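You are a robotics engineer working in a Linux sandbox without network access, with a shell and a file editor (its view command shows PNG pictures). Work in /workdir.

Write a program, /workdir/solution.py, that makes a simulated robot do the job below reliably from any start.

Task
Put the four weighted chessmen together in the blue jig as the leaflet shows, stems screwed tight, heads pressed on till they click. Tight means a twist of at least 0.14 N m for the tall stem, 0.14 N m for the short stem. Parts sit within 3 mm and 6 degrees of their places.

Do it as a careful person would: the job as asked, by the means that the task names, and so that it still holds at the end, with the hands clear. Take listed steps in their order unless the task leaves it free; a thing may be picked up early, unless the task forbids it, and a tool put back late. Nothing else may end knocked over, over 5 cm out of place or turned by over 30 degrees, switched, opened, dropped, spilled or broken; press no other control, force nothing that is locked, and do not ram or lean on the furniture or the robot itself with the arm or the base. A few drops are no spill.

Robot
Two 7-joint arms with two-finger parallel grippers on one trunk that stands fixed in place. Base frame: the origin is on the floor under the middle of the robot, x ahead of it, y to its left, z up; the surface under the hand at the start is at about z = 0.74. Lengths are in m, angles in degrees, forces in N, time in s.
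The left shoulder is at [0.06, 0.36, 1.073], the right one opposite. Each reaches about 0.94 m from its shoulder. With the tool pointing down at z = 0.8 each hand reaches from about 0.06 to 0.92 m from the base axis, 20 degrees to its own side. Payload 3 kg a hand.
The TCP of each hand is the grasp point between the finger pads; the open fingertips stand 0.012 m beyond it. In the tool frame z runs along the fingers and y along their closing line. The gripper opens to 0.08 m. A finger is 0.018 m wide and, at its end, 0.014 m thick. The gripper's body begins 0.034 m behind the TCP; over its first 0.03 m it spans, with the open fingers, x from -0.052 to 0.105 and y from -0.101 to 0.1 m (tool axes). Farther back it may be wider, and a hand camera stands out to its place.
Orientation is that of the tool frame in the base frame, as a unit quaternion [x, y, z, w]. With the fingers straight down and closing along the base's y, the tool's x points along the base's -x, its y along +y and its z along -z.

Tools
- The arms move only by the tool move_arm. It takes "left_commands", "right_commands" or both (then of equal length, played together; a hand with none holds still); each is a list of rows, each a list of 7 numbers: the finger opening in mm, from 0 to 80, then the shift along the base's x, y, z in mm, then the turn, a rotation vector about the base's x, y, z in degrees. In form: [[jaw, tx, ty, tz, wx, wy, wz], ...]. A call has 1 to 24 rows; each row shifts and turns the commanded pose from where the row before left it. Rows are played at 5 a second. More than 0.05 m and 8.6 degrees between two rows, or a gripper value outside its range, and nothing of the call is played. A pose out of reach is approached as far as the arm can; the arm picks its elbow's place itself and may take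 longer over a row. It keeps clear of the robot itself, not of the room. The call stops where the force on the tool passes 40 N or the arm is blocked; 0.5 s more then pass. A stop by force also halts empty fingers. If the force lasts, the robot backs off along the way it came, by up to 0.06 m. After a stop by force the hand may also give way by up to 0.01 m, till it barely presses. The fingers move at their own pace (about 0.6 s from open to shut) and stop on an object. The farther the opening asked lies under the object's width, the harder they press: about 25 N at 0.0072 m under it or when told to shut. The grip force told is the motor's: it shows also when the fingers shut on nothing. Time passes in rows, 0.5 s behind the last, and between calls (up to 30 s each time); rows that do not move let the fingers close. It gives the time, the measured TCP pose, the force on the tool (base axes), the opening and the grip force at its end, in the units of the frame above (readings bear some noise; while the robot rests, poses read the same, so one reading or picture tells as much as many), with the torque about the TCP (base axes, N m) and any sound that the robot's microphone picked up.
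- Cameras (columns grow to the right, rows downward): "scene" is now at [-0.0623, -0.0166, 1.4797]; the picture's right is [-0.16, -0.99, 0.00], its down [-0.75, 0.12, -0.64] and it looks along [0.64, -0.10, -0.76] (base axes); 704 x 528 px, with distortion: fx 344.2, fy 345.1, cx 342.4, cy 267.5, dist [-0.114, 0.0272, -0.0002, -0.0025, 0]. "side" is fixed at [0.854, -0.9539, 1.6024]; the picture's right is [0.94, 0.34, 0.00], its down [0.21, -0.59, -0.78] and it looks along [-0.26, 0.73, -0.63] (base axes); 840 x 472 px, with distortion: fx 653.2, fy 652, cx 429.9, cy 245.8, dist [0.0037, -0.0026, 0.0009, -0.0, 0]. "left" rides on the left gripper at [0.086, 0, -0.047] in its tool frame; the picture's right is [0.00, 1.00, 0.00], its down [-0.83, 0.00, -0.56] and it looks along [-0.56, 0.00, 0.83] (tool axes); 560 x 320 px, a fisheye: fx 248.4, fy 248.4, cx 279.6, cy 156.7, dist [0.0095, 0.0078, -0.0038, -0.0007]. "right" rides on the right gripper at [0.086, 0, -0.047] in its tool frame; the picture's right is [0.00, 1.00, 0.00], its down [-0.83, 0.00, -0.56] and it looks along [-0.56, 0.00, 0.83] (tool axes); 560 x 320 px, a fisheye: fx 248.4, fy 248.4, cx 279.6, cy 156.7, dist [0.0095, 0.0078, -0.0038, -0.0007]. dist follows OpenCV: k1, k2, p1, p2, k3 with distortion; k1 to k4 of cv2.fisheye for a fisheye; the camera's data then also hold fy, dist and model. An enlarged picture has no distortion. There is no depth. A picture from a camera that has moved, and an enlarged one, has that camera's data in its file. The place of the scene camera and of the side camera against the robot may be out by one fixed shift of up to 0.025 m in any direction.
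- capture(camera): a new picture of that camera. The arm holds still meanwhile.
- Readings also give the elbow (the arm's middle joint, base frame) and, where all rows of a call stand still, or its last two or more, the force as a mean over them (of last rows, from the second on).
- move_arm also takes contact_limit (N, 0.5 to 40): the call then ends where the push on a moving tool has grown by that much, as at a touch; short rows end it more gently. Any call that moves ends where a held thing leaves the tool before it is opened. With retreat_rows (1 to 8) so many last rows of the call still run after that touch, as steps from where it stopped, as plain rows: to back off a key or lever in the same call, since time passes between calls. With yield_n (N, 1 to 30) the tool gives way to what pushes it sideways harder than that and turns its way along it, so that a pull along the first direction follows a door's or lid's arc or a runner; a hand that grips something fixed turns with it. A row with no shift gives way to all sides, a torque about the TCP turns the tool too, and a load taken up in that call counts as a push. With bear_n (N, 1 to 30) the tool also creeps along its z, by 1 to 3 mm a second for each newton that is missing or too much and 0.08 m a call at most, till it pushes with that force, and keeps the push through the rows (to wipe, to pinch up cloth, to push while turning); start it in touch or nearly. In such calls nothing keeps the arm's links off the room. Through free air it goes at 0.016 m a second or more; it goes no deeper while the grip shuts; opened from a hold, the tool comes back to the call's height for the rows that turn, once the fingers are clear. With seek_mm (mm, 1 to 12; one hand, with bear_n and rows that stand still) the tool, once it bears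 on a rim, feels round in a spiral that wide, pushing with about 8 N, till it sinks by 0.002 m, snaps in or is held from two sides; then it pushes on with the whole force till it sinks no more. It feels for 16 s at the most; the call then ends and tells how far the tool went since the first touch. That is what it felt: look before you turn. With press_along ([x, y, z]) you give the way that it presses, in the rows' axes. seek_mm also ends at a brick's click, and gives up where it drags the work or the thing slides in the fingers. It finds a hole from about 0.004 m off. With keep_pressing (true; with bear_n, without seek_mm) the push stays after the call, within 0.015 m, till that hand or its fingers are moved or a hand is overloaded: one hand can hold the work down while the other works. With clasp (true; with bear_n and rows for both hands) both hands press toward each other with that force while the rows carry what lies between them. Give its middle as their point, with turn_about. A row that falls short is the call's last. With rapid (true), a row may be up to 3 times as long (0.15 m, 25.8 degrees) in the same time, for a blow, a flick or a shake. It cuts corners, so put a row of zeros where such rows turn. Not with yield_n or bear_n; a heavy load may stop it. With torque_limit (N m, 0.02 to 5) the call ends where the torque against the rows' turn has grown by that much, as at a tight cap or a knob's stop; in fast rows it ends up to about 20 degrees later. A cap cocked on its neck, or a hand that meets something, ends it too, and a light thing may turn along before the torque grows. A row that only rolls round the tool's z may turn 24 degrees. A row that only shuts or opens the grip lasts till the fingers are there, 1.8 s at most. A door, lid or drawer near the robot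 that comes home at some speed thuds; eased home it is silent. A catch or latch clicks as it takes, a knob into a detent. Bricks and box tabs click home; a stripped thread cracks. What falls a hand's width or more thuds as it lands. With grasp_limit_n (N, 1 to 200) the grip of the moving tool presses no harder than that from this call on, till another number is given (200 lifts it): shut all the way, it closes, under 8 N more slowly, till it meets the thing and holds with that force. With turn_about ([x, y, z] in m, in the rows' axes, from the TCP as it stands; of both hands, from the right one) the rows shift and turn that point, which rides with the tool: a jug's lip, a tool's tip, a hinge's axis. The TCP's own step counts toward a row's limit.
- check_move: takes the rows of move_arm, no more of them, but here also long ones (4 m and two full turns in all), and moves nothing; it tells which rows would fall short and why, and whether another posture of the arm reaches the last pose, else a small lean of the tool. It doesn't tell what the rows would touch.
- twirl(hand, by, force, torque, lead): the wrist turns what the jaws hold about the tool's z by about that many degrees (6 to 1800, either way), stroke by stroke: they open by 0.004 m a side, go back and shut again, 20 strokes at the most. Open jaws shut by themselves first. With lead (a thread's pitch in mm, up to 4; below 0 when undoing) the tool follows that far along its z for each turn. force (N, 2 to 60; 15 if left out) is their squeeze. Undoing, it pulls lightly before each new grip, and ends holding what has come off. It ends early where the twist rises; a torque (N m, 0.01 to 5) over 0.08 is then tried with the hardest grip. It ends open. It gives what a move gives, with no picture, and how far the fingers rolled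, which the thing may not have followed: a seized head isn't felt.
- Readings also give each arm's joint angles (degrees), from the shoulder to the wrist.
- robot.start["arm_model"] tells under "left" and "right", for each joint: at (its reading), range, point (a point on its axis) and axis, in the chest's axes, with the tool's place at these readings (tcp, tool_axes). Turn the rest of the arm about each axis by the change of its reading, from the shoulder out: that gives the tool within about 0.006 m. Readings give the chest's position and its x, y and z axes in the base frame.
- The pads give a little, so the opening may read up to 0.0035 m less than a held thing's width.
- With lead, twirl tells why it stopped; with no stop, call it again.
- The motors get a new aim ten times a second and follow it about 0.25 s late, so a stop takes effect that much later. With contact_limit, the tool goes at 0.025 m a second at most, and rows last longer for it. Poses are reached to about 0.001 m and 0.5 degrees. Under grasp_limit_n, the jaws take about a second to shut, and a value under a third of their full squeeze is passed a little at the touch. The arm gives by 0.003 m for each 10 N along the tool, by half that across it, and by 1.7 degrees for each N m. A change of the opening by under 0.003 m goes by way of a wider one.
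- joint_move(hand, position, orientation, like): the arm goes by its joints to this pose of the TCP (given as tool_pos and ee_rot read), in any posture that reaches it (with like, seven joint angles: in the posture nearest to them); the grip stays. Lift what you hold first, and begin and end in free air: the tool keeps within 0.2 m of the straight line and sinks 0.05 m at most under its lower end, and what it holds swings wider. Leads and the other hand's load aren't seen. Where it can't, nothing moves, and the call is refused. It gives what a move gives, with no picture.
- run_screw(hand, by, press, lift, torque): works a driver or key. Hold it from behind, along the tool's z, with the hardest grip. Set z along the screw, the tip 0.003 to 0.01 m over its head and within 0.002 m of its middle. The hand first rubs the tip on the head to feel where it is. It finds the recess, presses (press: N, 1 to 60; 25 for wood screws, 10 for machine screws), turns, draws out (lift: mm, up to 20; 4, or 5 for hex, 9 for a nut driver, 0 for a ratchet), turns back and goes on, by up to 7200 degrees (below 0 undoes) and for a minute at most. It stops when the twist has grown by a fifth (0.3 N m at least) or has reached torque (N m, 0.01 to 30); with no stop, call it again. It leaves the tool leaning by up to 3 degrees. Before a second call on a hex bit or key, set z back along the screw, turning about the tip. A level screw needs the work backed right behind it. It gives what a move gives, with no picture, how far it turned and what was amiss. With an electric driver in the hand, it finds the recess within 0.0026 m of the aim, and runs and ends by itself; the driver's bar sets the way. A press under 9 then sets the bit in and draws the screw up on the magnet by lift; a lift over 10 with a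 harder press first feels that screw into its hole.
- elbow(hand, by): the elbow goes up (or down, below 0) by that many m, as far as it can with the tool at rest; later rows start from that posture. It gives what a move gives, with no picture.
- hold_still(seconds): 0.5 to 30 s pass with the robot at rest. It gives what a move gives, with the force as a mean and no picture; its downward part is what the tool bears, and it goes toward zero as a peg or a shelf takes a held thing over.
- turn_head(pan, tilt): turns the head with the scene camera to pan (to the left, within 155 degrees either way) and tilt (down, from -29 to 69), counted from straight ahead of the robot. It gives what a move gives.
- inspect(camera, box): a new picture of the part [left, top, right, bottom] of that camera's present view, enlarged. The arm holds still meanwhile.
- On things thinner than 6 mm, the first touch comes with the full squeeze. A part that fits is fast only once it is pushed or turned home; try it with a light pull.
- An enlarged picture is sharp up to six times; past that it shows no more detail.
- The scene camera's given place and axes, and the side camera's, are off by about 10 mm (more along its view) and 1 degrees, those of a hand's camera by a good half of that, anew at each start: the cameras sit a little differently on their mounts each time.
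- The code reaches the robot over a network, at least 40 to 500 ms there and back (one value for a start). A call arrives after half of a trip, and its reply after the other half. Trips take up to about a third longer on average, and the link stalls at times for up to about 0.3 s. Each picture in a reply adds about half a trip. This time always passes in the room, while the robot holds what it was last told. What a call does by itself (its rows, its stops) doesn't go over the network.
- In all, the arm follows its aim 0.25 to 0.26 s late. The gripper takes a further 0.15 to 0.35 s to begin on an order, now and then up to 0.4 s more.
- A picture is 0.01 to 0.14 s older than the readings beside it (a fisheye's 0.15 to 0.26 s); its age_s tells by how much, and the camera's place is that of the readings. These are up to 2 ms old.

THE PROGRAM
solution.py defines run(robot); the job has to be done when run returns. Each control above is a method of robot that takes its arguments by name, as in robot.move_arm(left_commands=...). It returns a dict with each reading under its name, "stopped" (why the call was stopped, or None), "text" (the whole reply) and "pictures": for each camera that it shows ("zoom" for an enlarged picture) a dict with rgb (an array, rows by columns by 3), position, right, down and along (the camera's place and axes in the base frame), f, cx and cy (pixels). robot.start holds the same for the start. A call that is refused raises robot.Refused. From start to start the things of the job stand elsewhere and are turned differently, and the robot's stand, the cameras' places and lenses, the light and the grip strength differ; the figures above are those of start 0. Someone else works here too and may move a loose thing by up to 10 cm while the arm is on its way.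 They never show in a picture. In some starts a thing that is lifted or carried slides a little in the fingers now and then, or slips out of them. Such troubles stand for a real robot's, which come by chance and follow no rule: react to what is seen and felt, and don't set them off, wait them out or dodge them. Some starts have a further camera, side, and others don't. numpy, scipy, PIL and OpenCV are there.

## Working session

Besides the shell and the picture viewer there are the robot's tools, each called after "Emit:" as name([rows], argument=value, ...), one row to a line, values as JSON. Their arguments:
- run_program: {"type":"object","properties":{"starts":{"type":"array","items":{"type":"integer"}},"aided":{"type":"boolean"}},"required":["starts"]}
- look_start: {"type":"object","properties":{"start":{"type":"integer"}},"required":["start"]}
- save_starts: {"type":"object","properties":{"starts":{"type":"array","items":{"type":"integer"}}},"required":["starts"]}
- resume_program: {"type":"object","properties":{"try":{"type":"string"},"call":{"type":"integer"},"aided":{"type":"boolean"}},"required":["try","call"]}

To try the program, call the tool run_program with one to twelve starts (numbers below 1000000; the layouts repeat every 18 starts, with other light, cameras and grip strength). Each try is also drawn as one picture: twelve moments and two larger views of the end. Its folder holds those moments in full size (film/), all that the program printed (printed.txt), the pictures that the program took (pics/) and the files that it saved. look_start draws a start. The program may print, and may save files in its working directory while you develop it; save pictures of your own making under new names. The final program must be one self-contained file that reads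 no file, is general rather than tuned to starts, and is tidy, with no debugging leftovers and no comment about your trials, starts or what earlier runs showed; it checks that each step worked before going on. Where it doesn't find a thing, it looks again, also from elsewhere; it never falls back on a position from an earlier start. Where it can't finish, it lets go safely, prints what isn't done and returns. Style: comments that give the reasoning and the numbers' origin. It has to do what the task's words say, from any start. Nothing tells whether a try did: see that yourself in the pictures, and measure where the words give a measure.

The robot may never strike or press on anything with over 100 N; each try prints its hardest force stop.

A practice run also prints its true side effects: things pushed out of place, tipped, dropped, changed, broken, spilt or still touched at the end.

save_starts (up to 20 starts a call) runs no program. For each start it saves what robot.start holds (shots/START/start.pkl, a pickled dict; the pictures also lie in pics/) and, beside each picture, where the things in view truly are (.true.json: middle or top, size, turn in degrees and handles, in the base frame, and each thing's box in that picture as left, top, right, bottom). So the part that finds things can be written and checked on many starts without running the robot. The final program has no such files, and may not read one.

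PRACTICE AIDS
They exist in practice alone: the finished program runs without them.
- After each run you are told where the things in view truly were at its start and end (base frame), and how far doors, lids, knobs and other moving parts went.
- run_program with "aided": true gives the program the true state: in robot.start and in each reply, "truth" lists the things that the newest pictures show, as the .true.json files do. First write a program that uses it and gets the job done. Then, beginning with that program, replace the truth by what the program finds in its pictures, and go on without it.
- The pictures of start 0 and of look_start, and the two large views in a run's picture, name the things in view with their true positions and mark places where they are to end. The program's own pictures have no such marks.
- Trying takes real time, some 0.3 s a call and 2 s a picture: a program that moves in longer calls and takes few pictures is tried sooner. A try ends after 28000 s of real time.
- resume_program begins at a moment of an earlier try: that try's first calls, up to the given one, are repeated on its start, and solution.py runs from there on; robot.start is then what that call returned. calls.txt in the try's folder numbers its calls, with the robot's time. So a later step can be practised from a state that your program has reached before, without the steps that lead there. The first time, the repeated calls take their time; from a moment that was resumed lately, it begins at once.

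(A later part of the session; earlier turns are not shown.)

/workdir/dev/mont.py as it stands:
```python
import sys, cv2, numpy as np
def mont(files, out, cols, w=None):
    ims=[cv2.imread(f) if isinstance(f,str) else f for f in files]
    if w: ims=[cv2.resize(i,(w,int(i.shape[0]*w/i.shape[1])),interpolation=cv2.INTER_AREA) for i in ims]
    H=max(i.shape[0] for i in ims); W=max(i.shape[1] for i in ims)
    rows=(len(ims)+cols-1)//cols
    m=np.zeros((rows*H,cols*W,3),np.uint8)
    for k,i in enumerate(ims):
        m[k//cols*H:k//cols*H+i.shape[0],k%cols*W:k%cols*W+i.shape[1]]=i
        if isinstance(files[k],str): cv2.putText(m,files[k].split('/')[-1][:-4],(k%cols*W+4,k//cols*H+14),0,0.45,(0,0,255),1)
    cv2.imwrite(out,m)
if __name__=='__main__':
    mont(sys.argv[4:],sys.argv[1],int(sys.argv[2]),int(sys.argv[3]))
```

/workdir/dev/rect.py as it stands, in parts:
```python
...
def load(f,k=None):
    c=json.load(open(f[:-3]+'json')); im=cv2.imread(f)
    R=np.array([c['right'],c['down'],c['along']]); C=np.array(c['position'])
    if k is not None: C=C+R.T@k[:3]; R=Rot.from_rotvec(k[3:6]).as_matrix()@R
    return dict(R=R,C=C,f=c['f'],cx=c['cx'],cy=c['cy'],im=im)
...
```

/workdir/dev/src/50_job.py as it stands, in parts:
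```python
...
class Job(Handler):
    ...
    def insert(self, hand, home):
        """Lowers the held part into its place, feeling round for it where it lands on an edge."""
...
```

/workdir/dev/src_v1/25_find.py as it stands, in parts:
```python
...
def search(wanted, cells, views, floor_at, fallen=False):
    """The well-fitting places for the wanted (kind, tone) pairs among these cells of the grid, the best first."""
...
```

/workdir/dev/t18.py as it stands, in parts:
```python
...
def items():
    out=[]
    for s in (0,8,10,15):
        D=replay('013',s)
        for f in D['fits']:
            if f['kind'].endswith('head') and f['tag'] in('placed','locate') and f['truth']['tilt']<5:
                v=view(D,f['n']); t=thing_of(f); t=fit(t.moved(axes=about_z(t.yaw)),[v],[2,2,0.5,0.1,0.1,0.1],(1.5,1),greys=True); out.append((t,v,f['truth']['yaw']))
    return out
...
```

View /tmp/m.png

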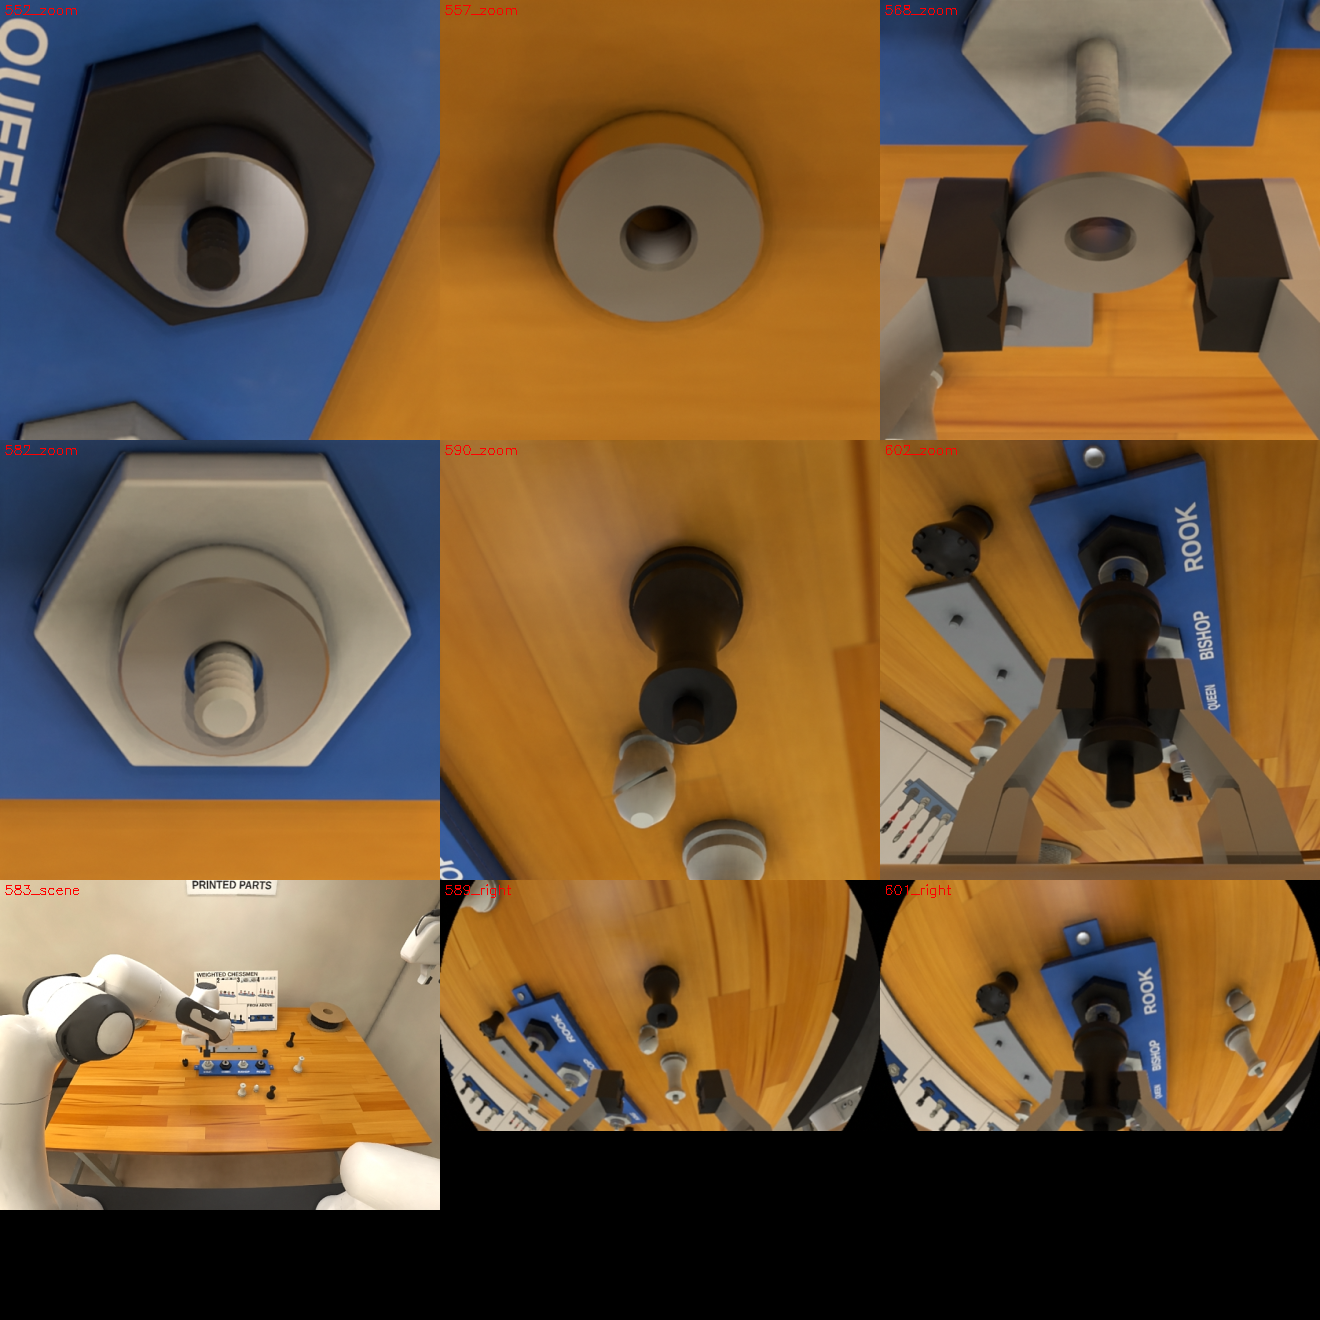

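```bash
cd /workdir && python3 - <<'E'
import glob,os,sys,json,numpy as np
sys.path.insert(0,'dev')
from mont import mont
F=sorted(glob.glob('data/037/3008/pics/*.png'),key=lambda f:int(os.path.basename(f).split('_')[0]))
F=[f for f in F if 600<int(os.path.basename(f).split('_')[0])<660][:14]
for f in F:
    j=json.load(open(f[:-3]+'json'))
    if 'zoom' not in f: print(os.path.basename(f),np.round(np.array(j['position'])*1000,1),np.round(j['along'],3),np.round(j['right'],3))
import cv2
def g(f):
    im=cv2.imread(f); im=(255*(im/255.)**0.6).astype(np.uint8); cv2.putText(im,os.path.basename(f),(5,20),0,0.6,(0,0,255),1); return im
mont([g(f) for f in F if 'zoom' in f][:6],'/tmp/m.png',3,520)
E
```

```text
601_right.png [ 624.7 -295.6  878.8] [ 0.147  0.542 -0.828] [-0.965  0.261 -0.001]
614_right.png [ 617.5 -299.5  856.5] [ 0.172  0.536 -0.826] [-0.962  0.273 -0.022]
619_right.png [ 625.1 -296.5  879.5] [ 0.143  0.534 -0.833] [-0.966  0.259 -0.   ]
631_right.png [ 619.1 -298.7  856.7] [ 0.167  0.533 -0.829] [-0.96   0.281 -0.012]
642_right.png [ 648.1 -301.   924.6] [-0.005  0.56  -0.828] [-1.     0.002  0.007]
646_right.png [ 732.1 -214.4  922. ] [-0.565  0.008 -0.825] [-0.004 -1.    -0.007]
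650_right.png [ 560.9 -213.4  924.5] [ 0.562  0.008 -0.827] [-0.004  1.     0.007]
```

View /tmp/m.png

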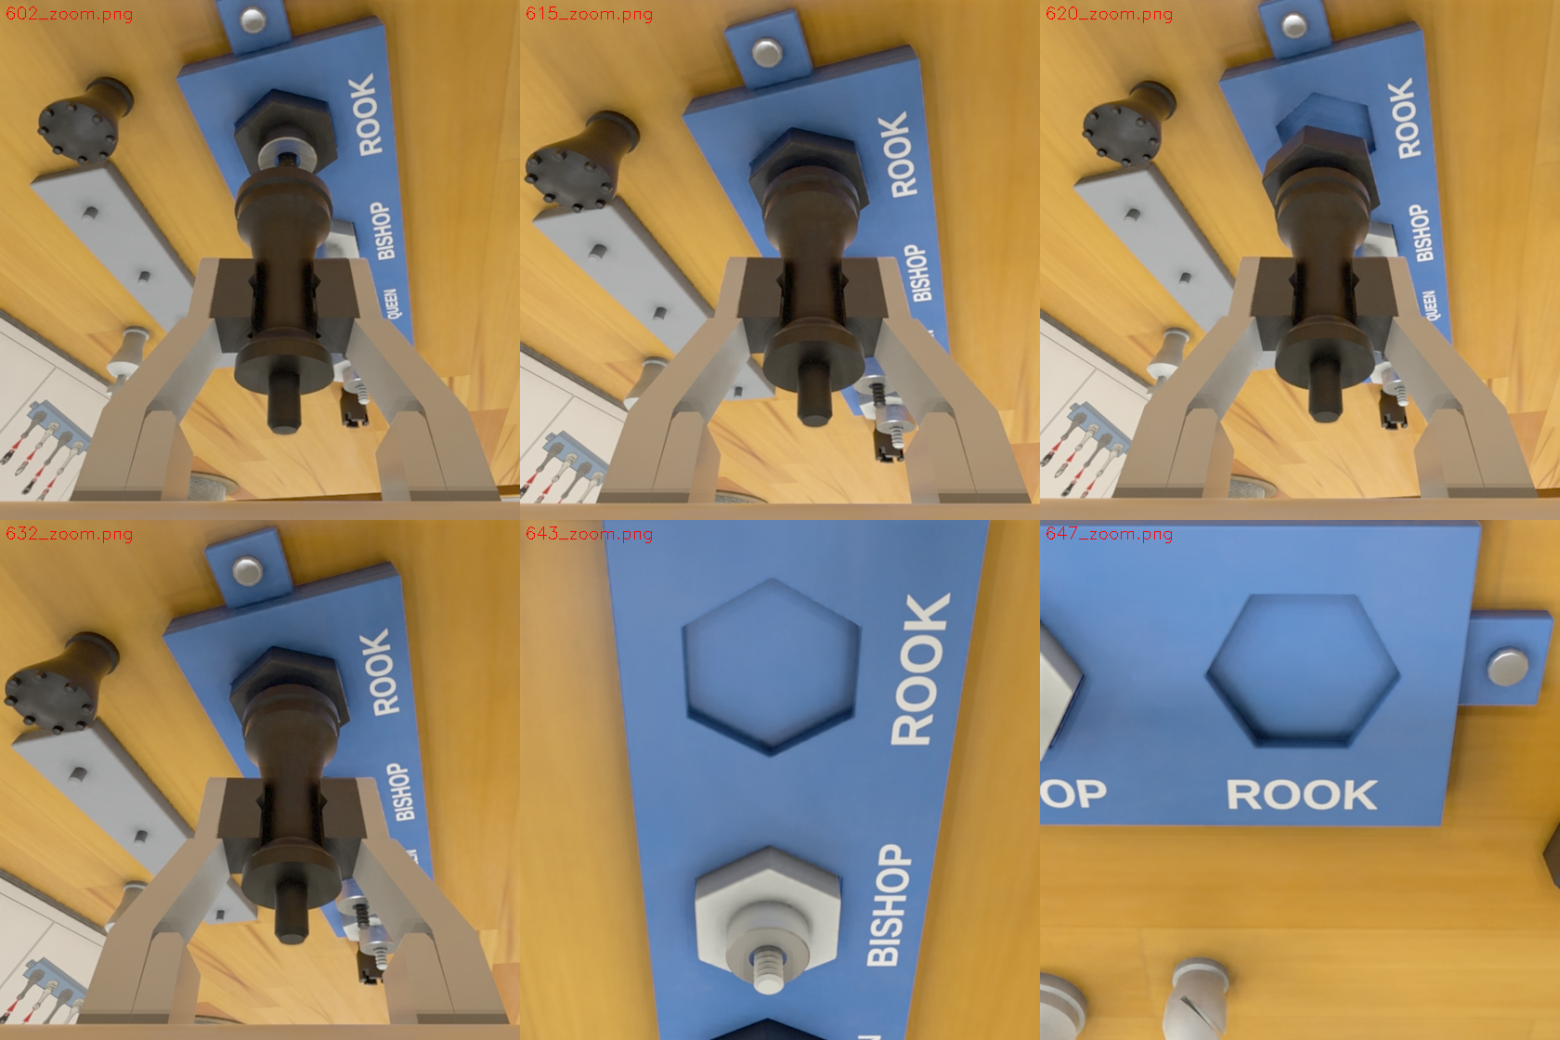

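```bash
cd /workdir && cat > /tmp/ts.py <<'E'
import glob,re,numpy as np,collections
T=collections.defaultdict(list)
for f in sorted(glob.glob('/workdir/data/0[23]*/*/log.txt'))+sorted(glob.glob('/workdir/data/01[78]/*/log.txt')):
    role=None
    for l in open(f):
        m=re.search(r'in hand \w+ \w+ (\w+) pic.*true-found \[(.*?)\]',l)
        if m: role=m.group(1); err=m.group(2)
        m=re.search(r'(touched at|sought to) (-?[\d.]+)',l)
        if m:
            if m.group(1)=='touched at': T[role].append(float(m.group(2)))
            if role in('stem','head') and (m.group(1)=='sought to' or float(m.group(2))>1.7): print(f.split('/')[3:5],role,l.strip(),'| err',err)
for k,v in T.items(): print(k,len(v),np.percentile(v,[0,5,50,95,99,100]).round(1))
E
python3 /tmp/ts.py | cut -c1-140; sed -n '/    def play/,/    def park/p' dev/src/30_arm.py | cut -c1-125 | head -210
```

```text
['026', '198'] stem 765.5 touched at 3.19 [ 0.4 -0.8] | err -0.3 -0.1 -1. 
['026', '198'] stem 773.4 sought to 0.89 [-1.  -1.4] | err -0.3 -0.1 -1. 
['026', '198'] stem 938.5 touched at 2.47 [ 0.9 -0.4] | err  0.3 -0.5 -1.6
['026', '198'] stem 955.9 sought to 0.98 [-0.1  0.6] | err  0.3 -0.5 -1.6
['026', '204'] stem 589.0 touched at 2.78 [ 1.1 -0.5] | err -1.2  1.1 -1.4
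['026', '204'] stem 606.4 sought to 0.29 [-0.2 -1.1] | err -1.2  1.1 -1.4
['026', '204'] stem 768.3 touched at 2.87 [ 0.2 -0.1] | err -0.5  0.2 -1.2
['026', '204'] stem 785.6 sought to 0.17 [-1.3  0.2] | err -0.5  0.2 -1.2
['026', '204'] head 1388.9 touched at 2.2 [ 1.  -0.2] | err  0.8  0.2 -0.9
['026', '205'] stem 668.4 touched at 3.45 [-0.2 -0.4] | err  0.7 -1.3 -0.9
['026', '205'] stem 675.2 sought to 0.08 [-0.7  0.1] | err  0.7 -1.3 -0.9
['026', '205'] stem 844.1 touched at 2.68 [0.3 0.5] | err  0.2 -0.2 -1. 
['026', '205'] stem 851.4 sought to 1.39 [-1.  -2.1] | err  0.2 -0.2 -1. 
['026', '206'] stem 794.7 touched at 1.98 [ 0.4 -0.2] | err  1.8 -0.6  0.3
['026', '207'] stem 809.3 touched at 2.33 [ 0.1 -0.4] | err  0.3 -0.6 -0.2
['026', '207'] stem 816.6 sought to 1.13 [-1.3 -2.7] | err  0.3 -0.6 -0.2
['026', '209'] stem 754.8 touched at 2.39 [0.2 0.1] | err  0.8 -1.2 -1.2
['026', '209'] stem 761.5 sought to 0.79 [-0.3 -1.2] | err  0.8 -1.2 -1.2
['027', '213'] head 2199.8 touched at 3.5 [ 1.1 -0.1] | err  1.9  0.5 -2.1
['027', '213'] head 2217.1 sought to 3.7 [3.4 0.8] | err  1.9  0.5 -2.1
['027', '214'] stem 848.0 touched at 2.42 [-0.3 -0.7] | err  0.4  0.1 -0.9
['027', '214'] stem 865.5 sought to 0.02 [0.4 0.3] | err  0.4  0.1 -0.9
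['027', '215'] stem 1121.7 touched at 3.07 [-0.  2.] | err -0.5  0.1 -1.8
['027', '215'] stem 1139.3 sought to 1.08 [0.3 0.7] | err -0.5  0.1 -1.8
['027', '226'] stem 1067.9 touched at 3.06 [0.7 0.1] | err  0.5  1.5 -0.8
['027', '226'] stem 1075.6 sought to 0.86 [ 0.1 -3.2] | err  0.5  1.5 -0.8
['028', '230'] stem 671.1 touched at 1.99 [ 0.6 -0.2] | err -0.1 -0.6 -0.1
['028', '231'] stem 909.5 touched at 1.79 [ 0.5 -0.5] | err -0.6 -1.6 -0. 
['028', '232'] stem 683.4 touched at 3.08 [ 0.5 -0.4] | err -0.3  0.5  0.4
['028', '232'] stem 690.6 sought to 0.18 [-1.5 -1. ] | err -0.3  0.5  0.4
['028', '237'] stem 728.0 touched at 1.87 [-0. -0.] | err  0.6 -0.3 -0.8
['028', '237'] stem 888.3 touched at 2.37 [0.  0.6] | err  0.2 -1.9 -1.1
['028', '237'] stem 895.0 sought to 0.67 [-0.6 -0.6] | err  0.2 -1.9 -1.1
['028', '246'] stem 818.4 touched at 1.71 [ 0.3 -0.1] | err  0.6 -1.7 -1.1
['028', '248'] stem 663.7 touched at 2.68 [ 0.2 -0.2] | err -0.3  1.  -0.4
['028', '248'] stem 681.3 sought to 0.98 [ 1.6 -1.1] | err -0.3  1.  -0.4
['028', '251'] stem 959.5 touched at 3.56 [0.2 1.4] | err -0.4 -0.2 -1.3
['028', '251'] stem 976.9 sought to 0.76 [-0.5  0.1] | err -0.4 -0.2 -1.3
['032', '1012'] stem 985.1 touched at 2.98 [0.9 0.5] | err -0.6 -0.  -1.9
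['032', '1012'] stem 1002.5 sought to 1.69 [-0.7 -1.6] | err -0.6 -0.  -1.9
['032', '1014'] stem 652.4 touched at 2.37 [ 0.5 -0.1] | err  0.1  1.2 -0.6
['032', '1014'] stem 659.0 sought to 0.47 [ 0.1 -1. ] | err  0.1  1.2 -0.6
['032', '1022'] stem 724.2 touched at 2.19 [ 0.1 -0.8] | err  0.5  0.1 -1.1
['032', '1022'] stem 903.0 touched at 3.08 [ 0.6 -1.2] | err -0.5  0.1 -1. 
['032', '1022'] stem 911.6 sought to 0.39 [-1.  -0.8] | err -0.5  0.1 -1. 
['032', '1022'] head 1505.7 touched at 3.1 [-0.4 -2.1] | err -0.4 -1.5 -1.2
['032', '1022'] head 1523.1 sought to -1.2 [ 0.1 -1.7] | err -0.4 -1.5 -1.2
['032', '1025'] stem 614.8 touched at 2.37 [ 0.6 -0.3] | err  0.3  0.3 -0.7
['032', '1025'] stem 621.4 sought to 1.47 [-0.9 -2.9] | err  0.3  0.3 -0.7
['033', '1012'] stem 690.6 touched at 2.11 [-1.2 -0.3] | err  0.7 -1.3 -0.3
['033', '1012'] stem 884.3 touched at 2.19 [-1.5  0.3] | err  0.8 -0.6 -1.1
['033', '1012'] stem 1073.4 touched at 2.83 [0.3 0.2] | err  0.6 -0.9 -0.3
['033', '1012'] stem 1090.9 sought to -1.98 [-0.8  1.2] | err  0.6 -0.9 -0.3
['033', '1014'] stem 601.6 touched at 2.56 [ 0.4 -0.1] | err -0.4  0.6 -0.7
['033', '1014'] stem 608.6 sought to 0.57 [-0.3 -0.7] | err -0.4  0.6 -0.7
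['033', '220'] stem 724.6 touched at 2.38 [ 0.6 -1.1] | err -0.4 -0.9 -1.1
['033', '220'] stem 741.7 sought to 0.58 [ 0.4 -1. ] | err -0.4 -0.9 -1.1
['033', '220'] stem 1074.7 touched at 3.34 [ 0.  -0.4] | err  0.6 -1.4  0.1
['033', '220'] stem 1085.8 sought to -0.33 [0.7 2.8] | err  0.6 -1.4  0.1
['033', '220'] head 1422.5 touched at 3.6 [0.  0.4] | err   0.1  11.7 -10.3
['033', '220'] head 1439.7 sought to 4.0 [ 0.5 -1.4] | err   0.1  11.7 -10.3
['033', '220'] head 1836.1 touched at 2.4 [-0.8 -0. ] | err  0.6 -2.2 -0.8
['033', '220'] head 1853.5 sought to -4.6 [-0.9  1.2] | err  0.6 -2.2 -0.8
['033', '246'] stem 688.7 touched at 2.46 [0.3 0.5] | err  0.4 -1.6 -1.2
['033', '246'] stem 701.1 sought to 2.17 [ 1.4 -2.7] | err  0.4 -1.6 -1.2
['036', '2004'] stem 601.6 touched at 2.26 [0.4 0.1] | err  0.8 -0.1 -1.1
['036', '2005'] stem 812.7 touched at 2.28 [-0.4  0.3] | err  0.1 -0.  -0.3
['036', '2005'] head 1599.4 touched at 2.9 [-0.3  0.1] | err -1.8  0.  -0.7
['036', '2005'] head 1616.8 sought to -3.1 [ 0.9 -1.7] | err -1.8  0.  -0.7
['036', '2015'] stem 734.5 touched at 2.36 [ 0.5 -1. ] | err -0.3 -0.4 -1.3
['036', '2015'] stem 741.2 sought to 0.87 [-0.2 -2.2] | err -0.3 -0.4 -1.3
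['036', '2016'] head 1404.9 touched at 2.7 [-1.1 -1. ] | err -0.3 -0.2 -0.5
['036', '2016'] head 1422.5 sought to -4.4 [-0.  -0.4] | err -0.3 -0.2 -0.5
['017', '15'] stem 613.6 touched at 2.98 [-0.1  0. ] | err  0.1 -1.4 -0.3
['017', '15'] stem 621.4 sought to 1.08 [-1.2 -0.7] | err  0.1 -1.4 -0.3
['017', '15'] stem 774.6 touched at 2.99 [0.1 0.2] | err  0.1 -1.1 -0.2
['017', '15'] stem 788.5 sought to 1.81 [-0.9 -0.5] | err  0.1 -1.1 -0.2
['017', '26'] stem 828.0 touched at 1.77 [-0.1  0.3] | err -0.6  0.5 -2.5
['018', '110'] stem 822.8 touched at 2.77 [0.7 0.2] | err  0.3 -0.7 -0.2
['018', '110'] stem 830.2 sought to 1.98 [-1.  -2.5] | err  0.3 -0.7 -0.2
['018', '113'] stem 608.0 touched at 2.16 [ 0.5 -0.3] | err  0.  -0.2 -1.2
['018', '118'] stem 988.2 touched at 2.65 [-0.1  0.3] | err -0.1 -1.3 -1.7
['018', '118'] stem 995.3 sought to 0.86 [-0.8 -0.8] | err -0.1 -1.3 -1.7
['018', '120'] stem 822.9 touched at 2.08 [0.  0.3] | err -0.4 -1.4 -1.2
['018', '124'] stem 1420.7 touched at 2.31 [ 0.9 -0.3] | err  0.6  0.6 -0.5
['018', '124'] stem 1427.7 sought to 0.31 [-1.7 -1.3] | err  0.6  0.6 -0.5
['018', '124'] stem 1600.3 touched at 2.57 [-0.2  1. ] | err  0.2  0.1 -1. 
['018', '124'] stem 1617.7 sought to 0.97 [-0.3  0.4] | err  0.2  0.1 -1. 
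['018', '125'] stem 1014.1 touched at 2.47 [0.7 0.2] | err  0.1 -0.  -1.6
['018', '125'] stem 1021.1 sought to 0.57 [-0.9 -1.3] | err  0.1 -0.  -1.6
foot 265 [-0.8 -0.3  2.4  5.2  5.6  6.6]
weight 254 [-1.2 -0.5  0.  18.  18.6 20.1]
stem 247 [-1.  -0.4  0.3  2.8  3.3  3.6]
head 242 [-0.8 -0.5 -0.   0.8  3.   3.6]
    def play(self, rows, **options):
        """Plays rows of (shift, turn); returns why they were stopped, or None."""
        for i in range(0, len(rows), 24):
            batch = [[float(v) for v in (self.jaw, *row)] for row in rows[i:i + 24]]
            self.read(self.robot.move_arm(**{f'{self.side}_commands': batch}, **options))
            if self.stopped:
                break
        return self.stopped

    def no_way(self, pose):
        self.missed.append(pose)
        return NoWay(f'the {self.side} hand cannot get to {pose[:3].round()}')

    def follow(self, poses, step=40.0, **options):
        """Moves through free air by straight legs; to be stopped there or to fall short is trouble."""
        rows, at, axes = [], self.at, self.axes
        for pose in poses:
            to, to_axes = pose[:3], tool_axes(*pose[3:])
            shift, spin = to - at, turn_between(axes, to_axes)
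            count = max(1, math.ceil(length(shift) / step), math.ceil(length(spin) / 8.5))
            rows += [np.r_[shift, spin] / count] * count
            at, axes = to, to_axes
        if self.play(rows, **options):
            raise Trouble(f'the {self.side} hand was stopped: {self.stopped}')
        if length(self.at - at) > 12 or length(turn_between(self.axes, axes)) > 4:
            raise self.no_way(poses[-1])

    def go_to_height(self, z, step=40.0, **options):
        self.follow([np.r_[self.at[:2], z, self.pose[3:]]], step, **options)

    def rise_to(self, z, step=40.0):
        """Up to that height at least, or as far as the arm can at this place."""
        with contextlib.suppress(NoWay):
            self.go_to_height(max(self.at[2], z), step)

    def settle(self, pose, point=np.zeros(3)):
        """Brings a point of the tool to within 0.4 mm of where it is at that pose.

        The joints stick and slip by about 0.6 mm, so each round takes up only 70 % of the error."""
        axes = tool_axes(*pose[3:])
        for _ in range(8):
            spin, shift = turn_between(self.axes, axes), pose[:3] + (axes - self.axes) @ point - self.at
            if length(spin) < 0.6 and length(shift[:2]) < 0.4 and abs(shift[2]) < 1.0:
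                return
            spin *= 0.7 * (length(spin) > 0.3)
            if self.play([np.r_[0.7 * (shift - (turn(spin) - np.eye(3)) @ self.axes @ point), spin]]):
                raise Trouble(f'the {self.side} hand was stopped: {self.stopped}')

    def rest(self, seconds=0.5):
        self.read(self.robot.hold_still(seconds=seconds))

    def twist(self):
        """A new reading of the torque about the upright axis."""
        self.rest()
        return self.torque[2]

    def set_jaw(self, opening):
        self.jaw = min(80.0, opening)
        self.play([np.zeros(6)])
```

```bash
cd /workdir; ls dev dev/src; cmp solution.py dev/final_037.py && echo same; grep -n "HEIGHT_TOLERANCE" dev/src/*.py
```

```text
dev:
_all.py
base.py
build.py
c1.py
conv16.py
data.py
e1.py
e2.py
e3.py
e4.py
e5.py
e6.py
e7.py
e8.py
ed.py
final_029.py
final_034.py
final_037.py
hand_old.py
jigfit.py
k008.npy
keep.sh
lg.sh
lib.py
mk_tables.py
mk_tables2.py
mock.py
mont.py
rect.py
rp.py
showlog.sh
src
src_v1
src_v2
src_v3
src_v4
src_v5
src_v6
src_v7
t1.py
t10.py
t11.py
t12.py
t13.py
t14.py
t15.py
t16.py
t17.py
t18.py
t19.py
t2.py
t20.py
t21.py
t22.py
t3.py
t30.py
t31.py
t32.py
t33.py
t34.py
t35.py
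t36.py
t37.py
t38.py
t39.py
t4.py
t40.py
t41.py
t42.py
t43.py
t44.py
t45.py
t46.py
t47.py
t48.py
t49.py
t5.py
t50.py
t51.py
t52.py
t53.py
t54.py
t55.py
t6.py
t7.py
t8.py
t9.py
truth.py

dev/src:
05_head.py
10_base.py
12_dev.py
15_shapes.py
20_vision.py
25_find.py
27_table.py
30_arm.py
35_room.py
40_plan.py
50_job.py
60_dev.py
same
dev/src/50_job.py:293:HEIGHT_TOLERANCE = 2.3  # what touch or one picture can tell, and less than the 3 that the task allows
dev/src/50_job.py:324:            if spare_height() > HEIGHT_TOLERANCE:
dev/src/50_job.py:328:            if spare_height() > HEIGHT_TOLERANCE and not hand.heard_snap:
dev/src/50_job.py:330:            if spare_height() < HEIGHT_TOLERANCE or hand.heard_snap:
dev/src/50_job.py:403:        if hand.part().at[2] - home.at[2] > RESTS_AT['head'] - HEIGHT_TOLERANCE:
dev/src/50_job.py:426:        if found and found.at[2] - home.at[2] < RESTS_AT[home.kind.role] + HEIGHT_TOLERANCE:
dev/src/50_job.py:450:        if not any(abs(found.at[2] - home.at[2]) < HEIGHT_TOLERANCE for _, found, _ in self.sightings(home)):
```

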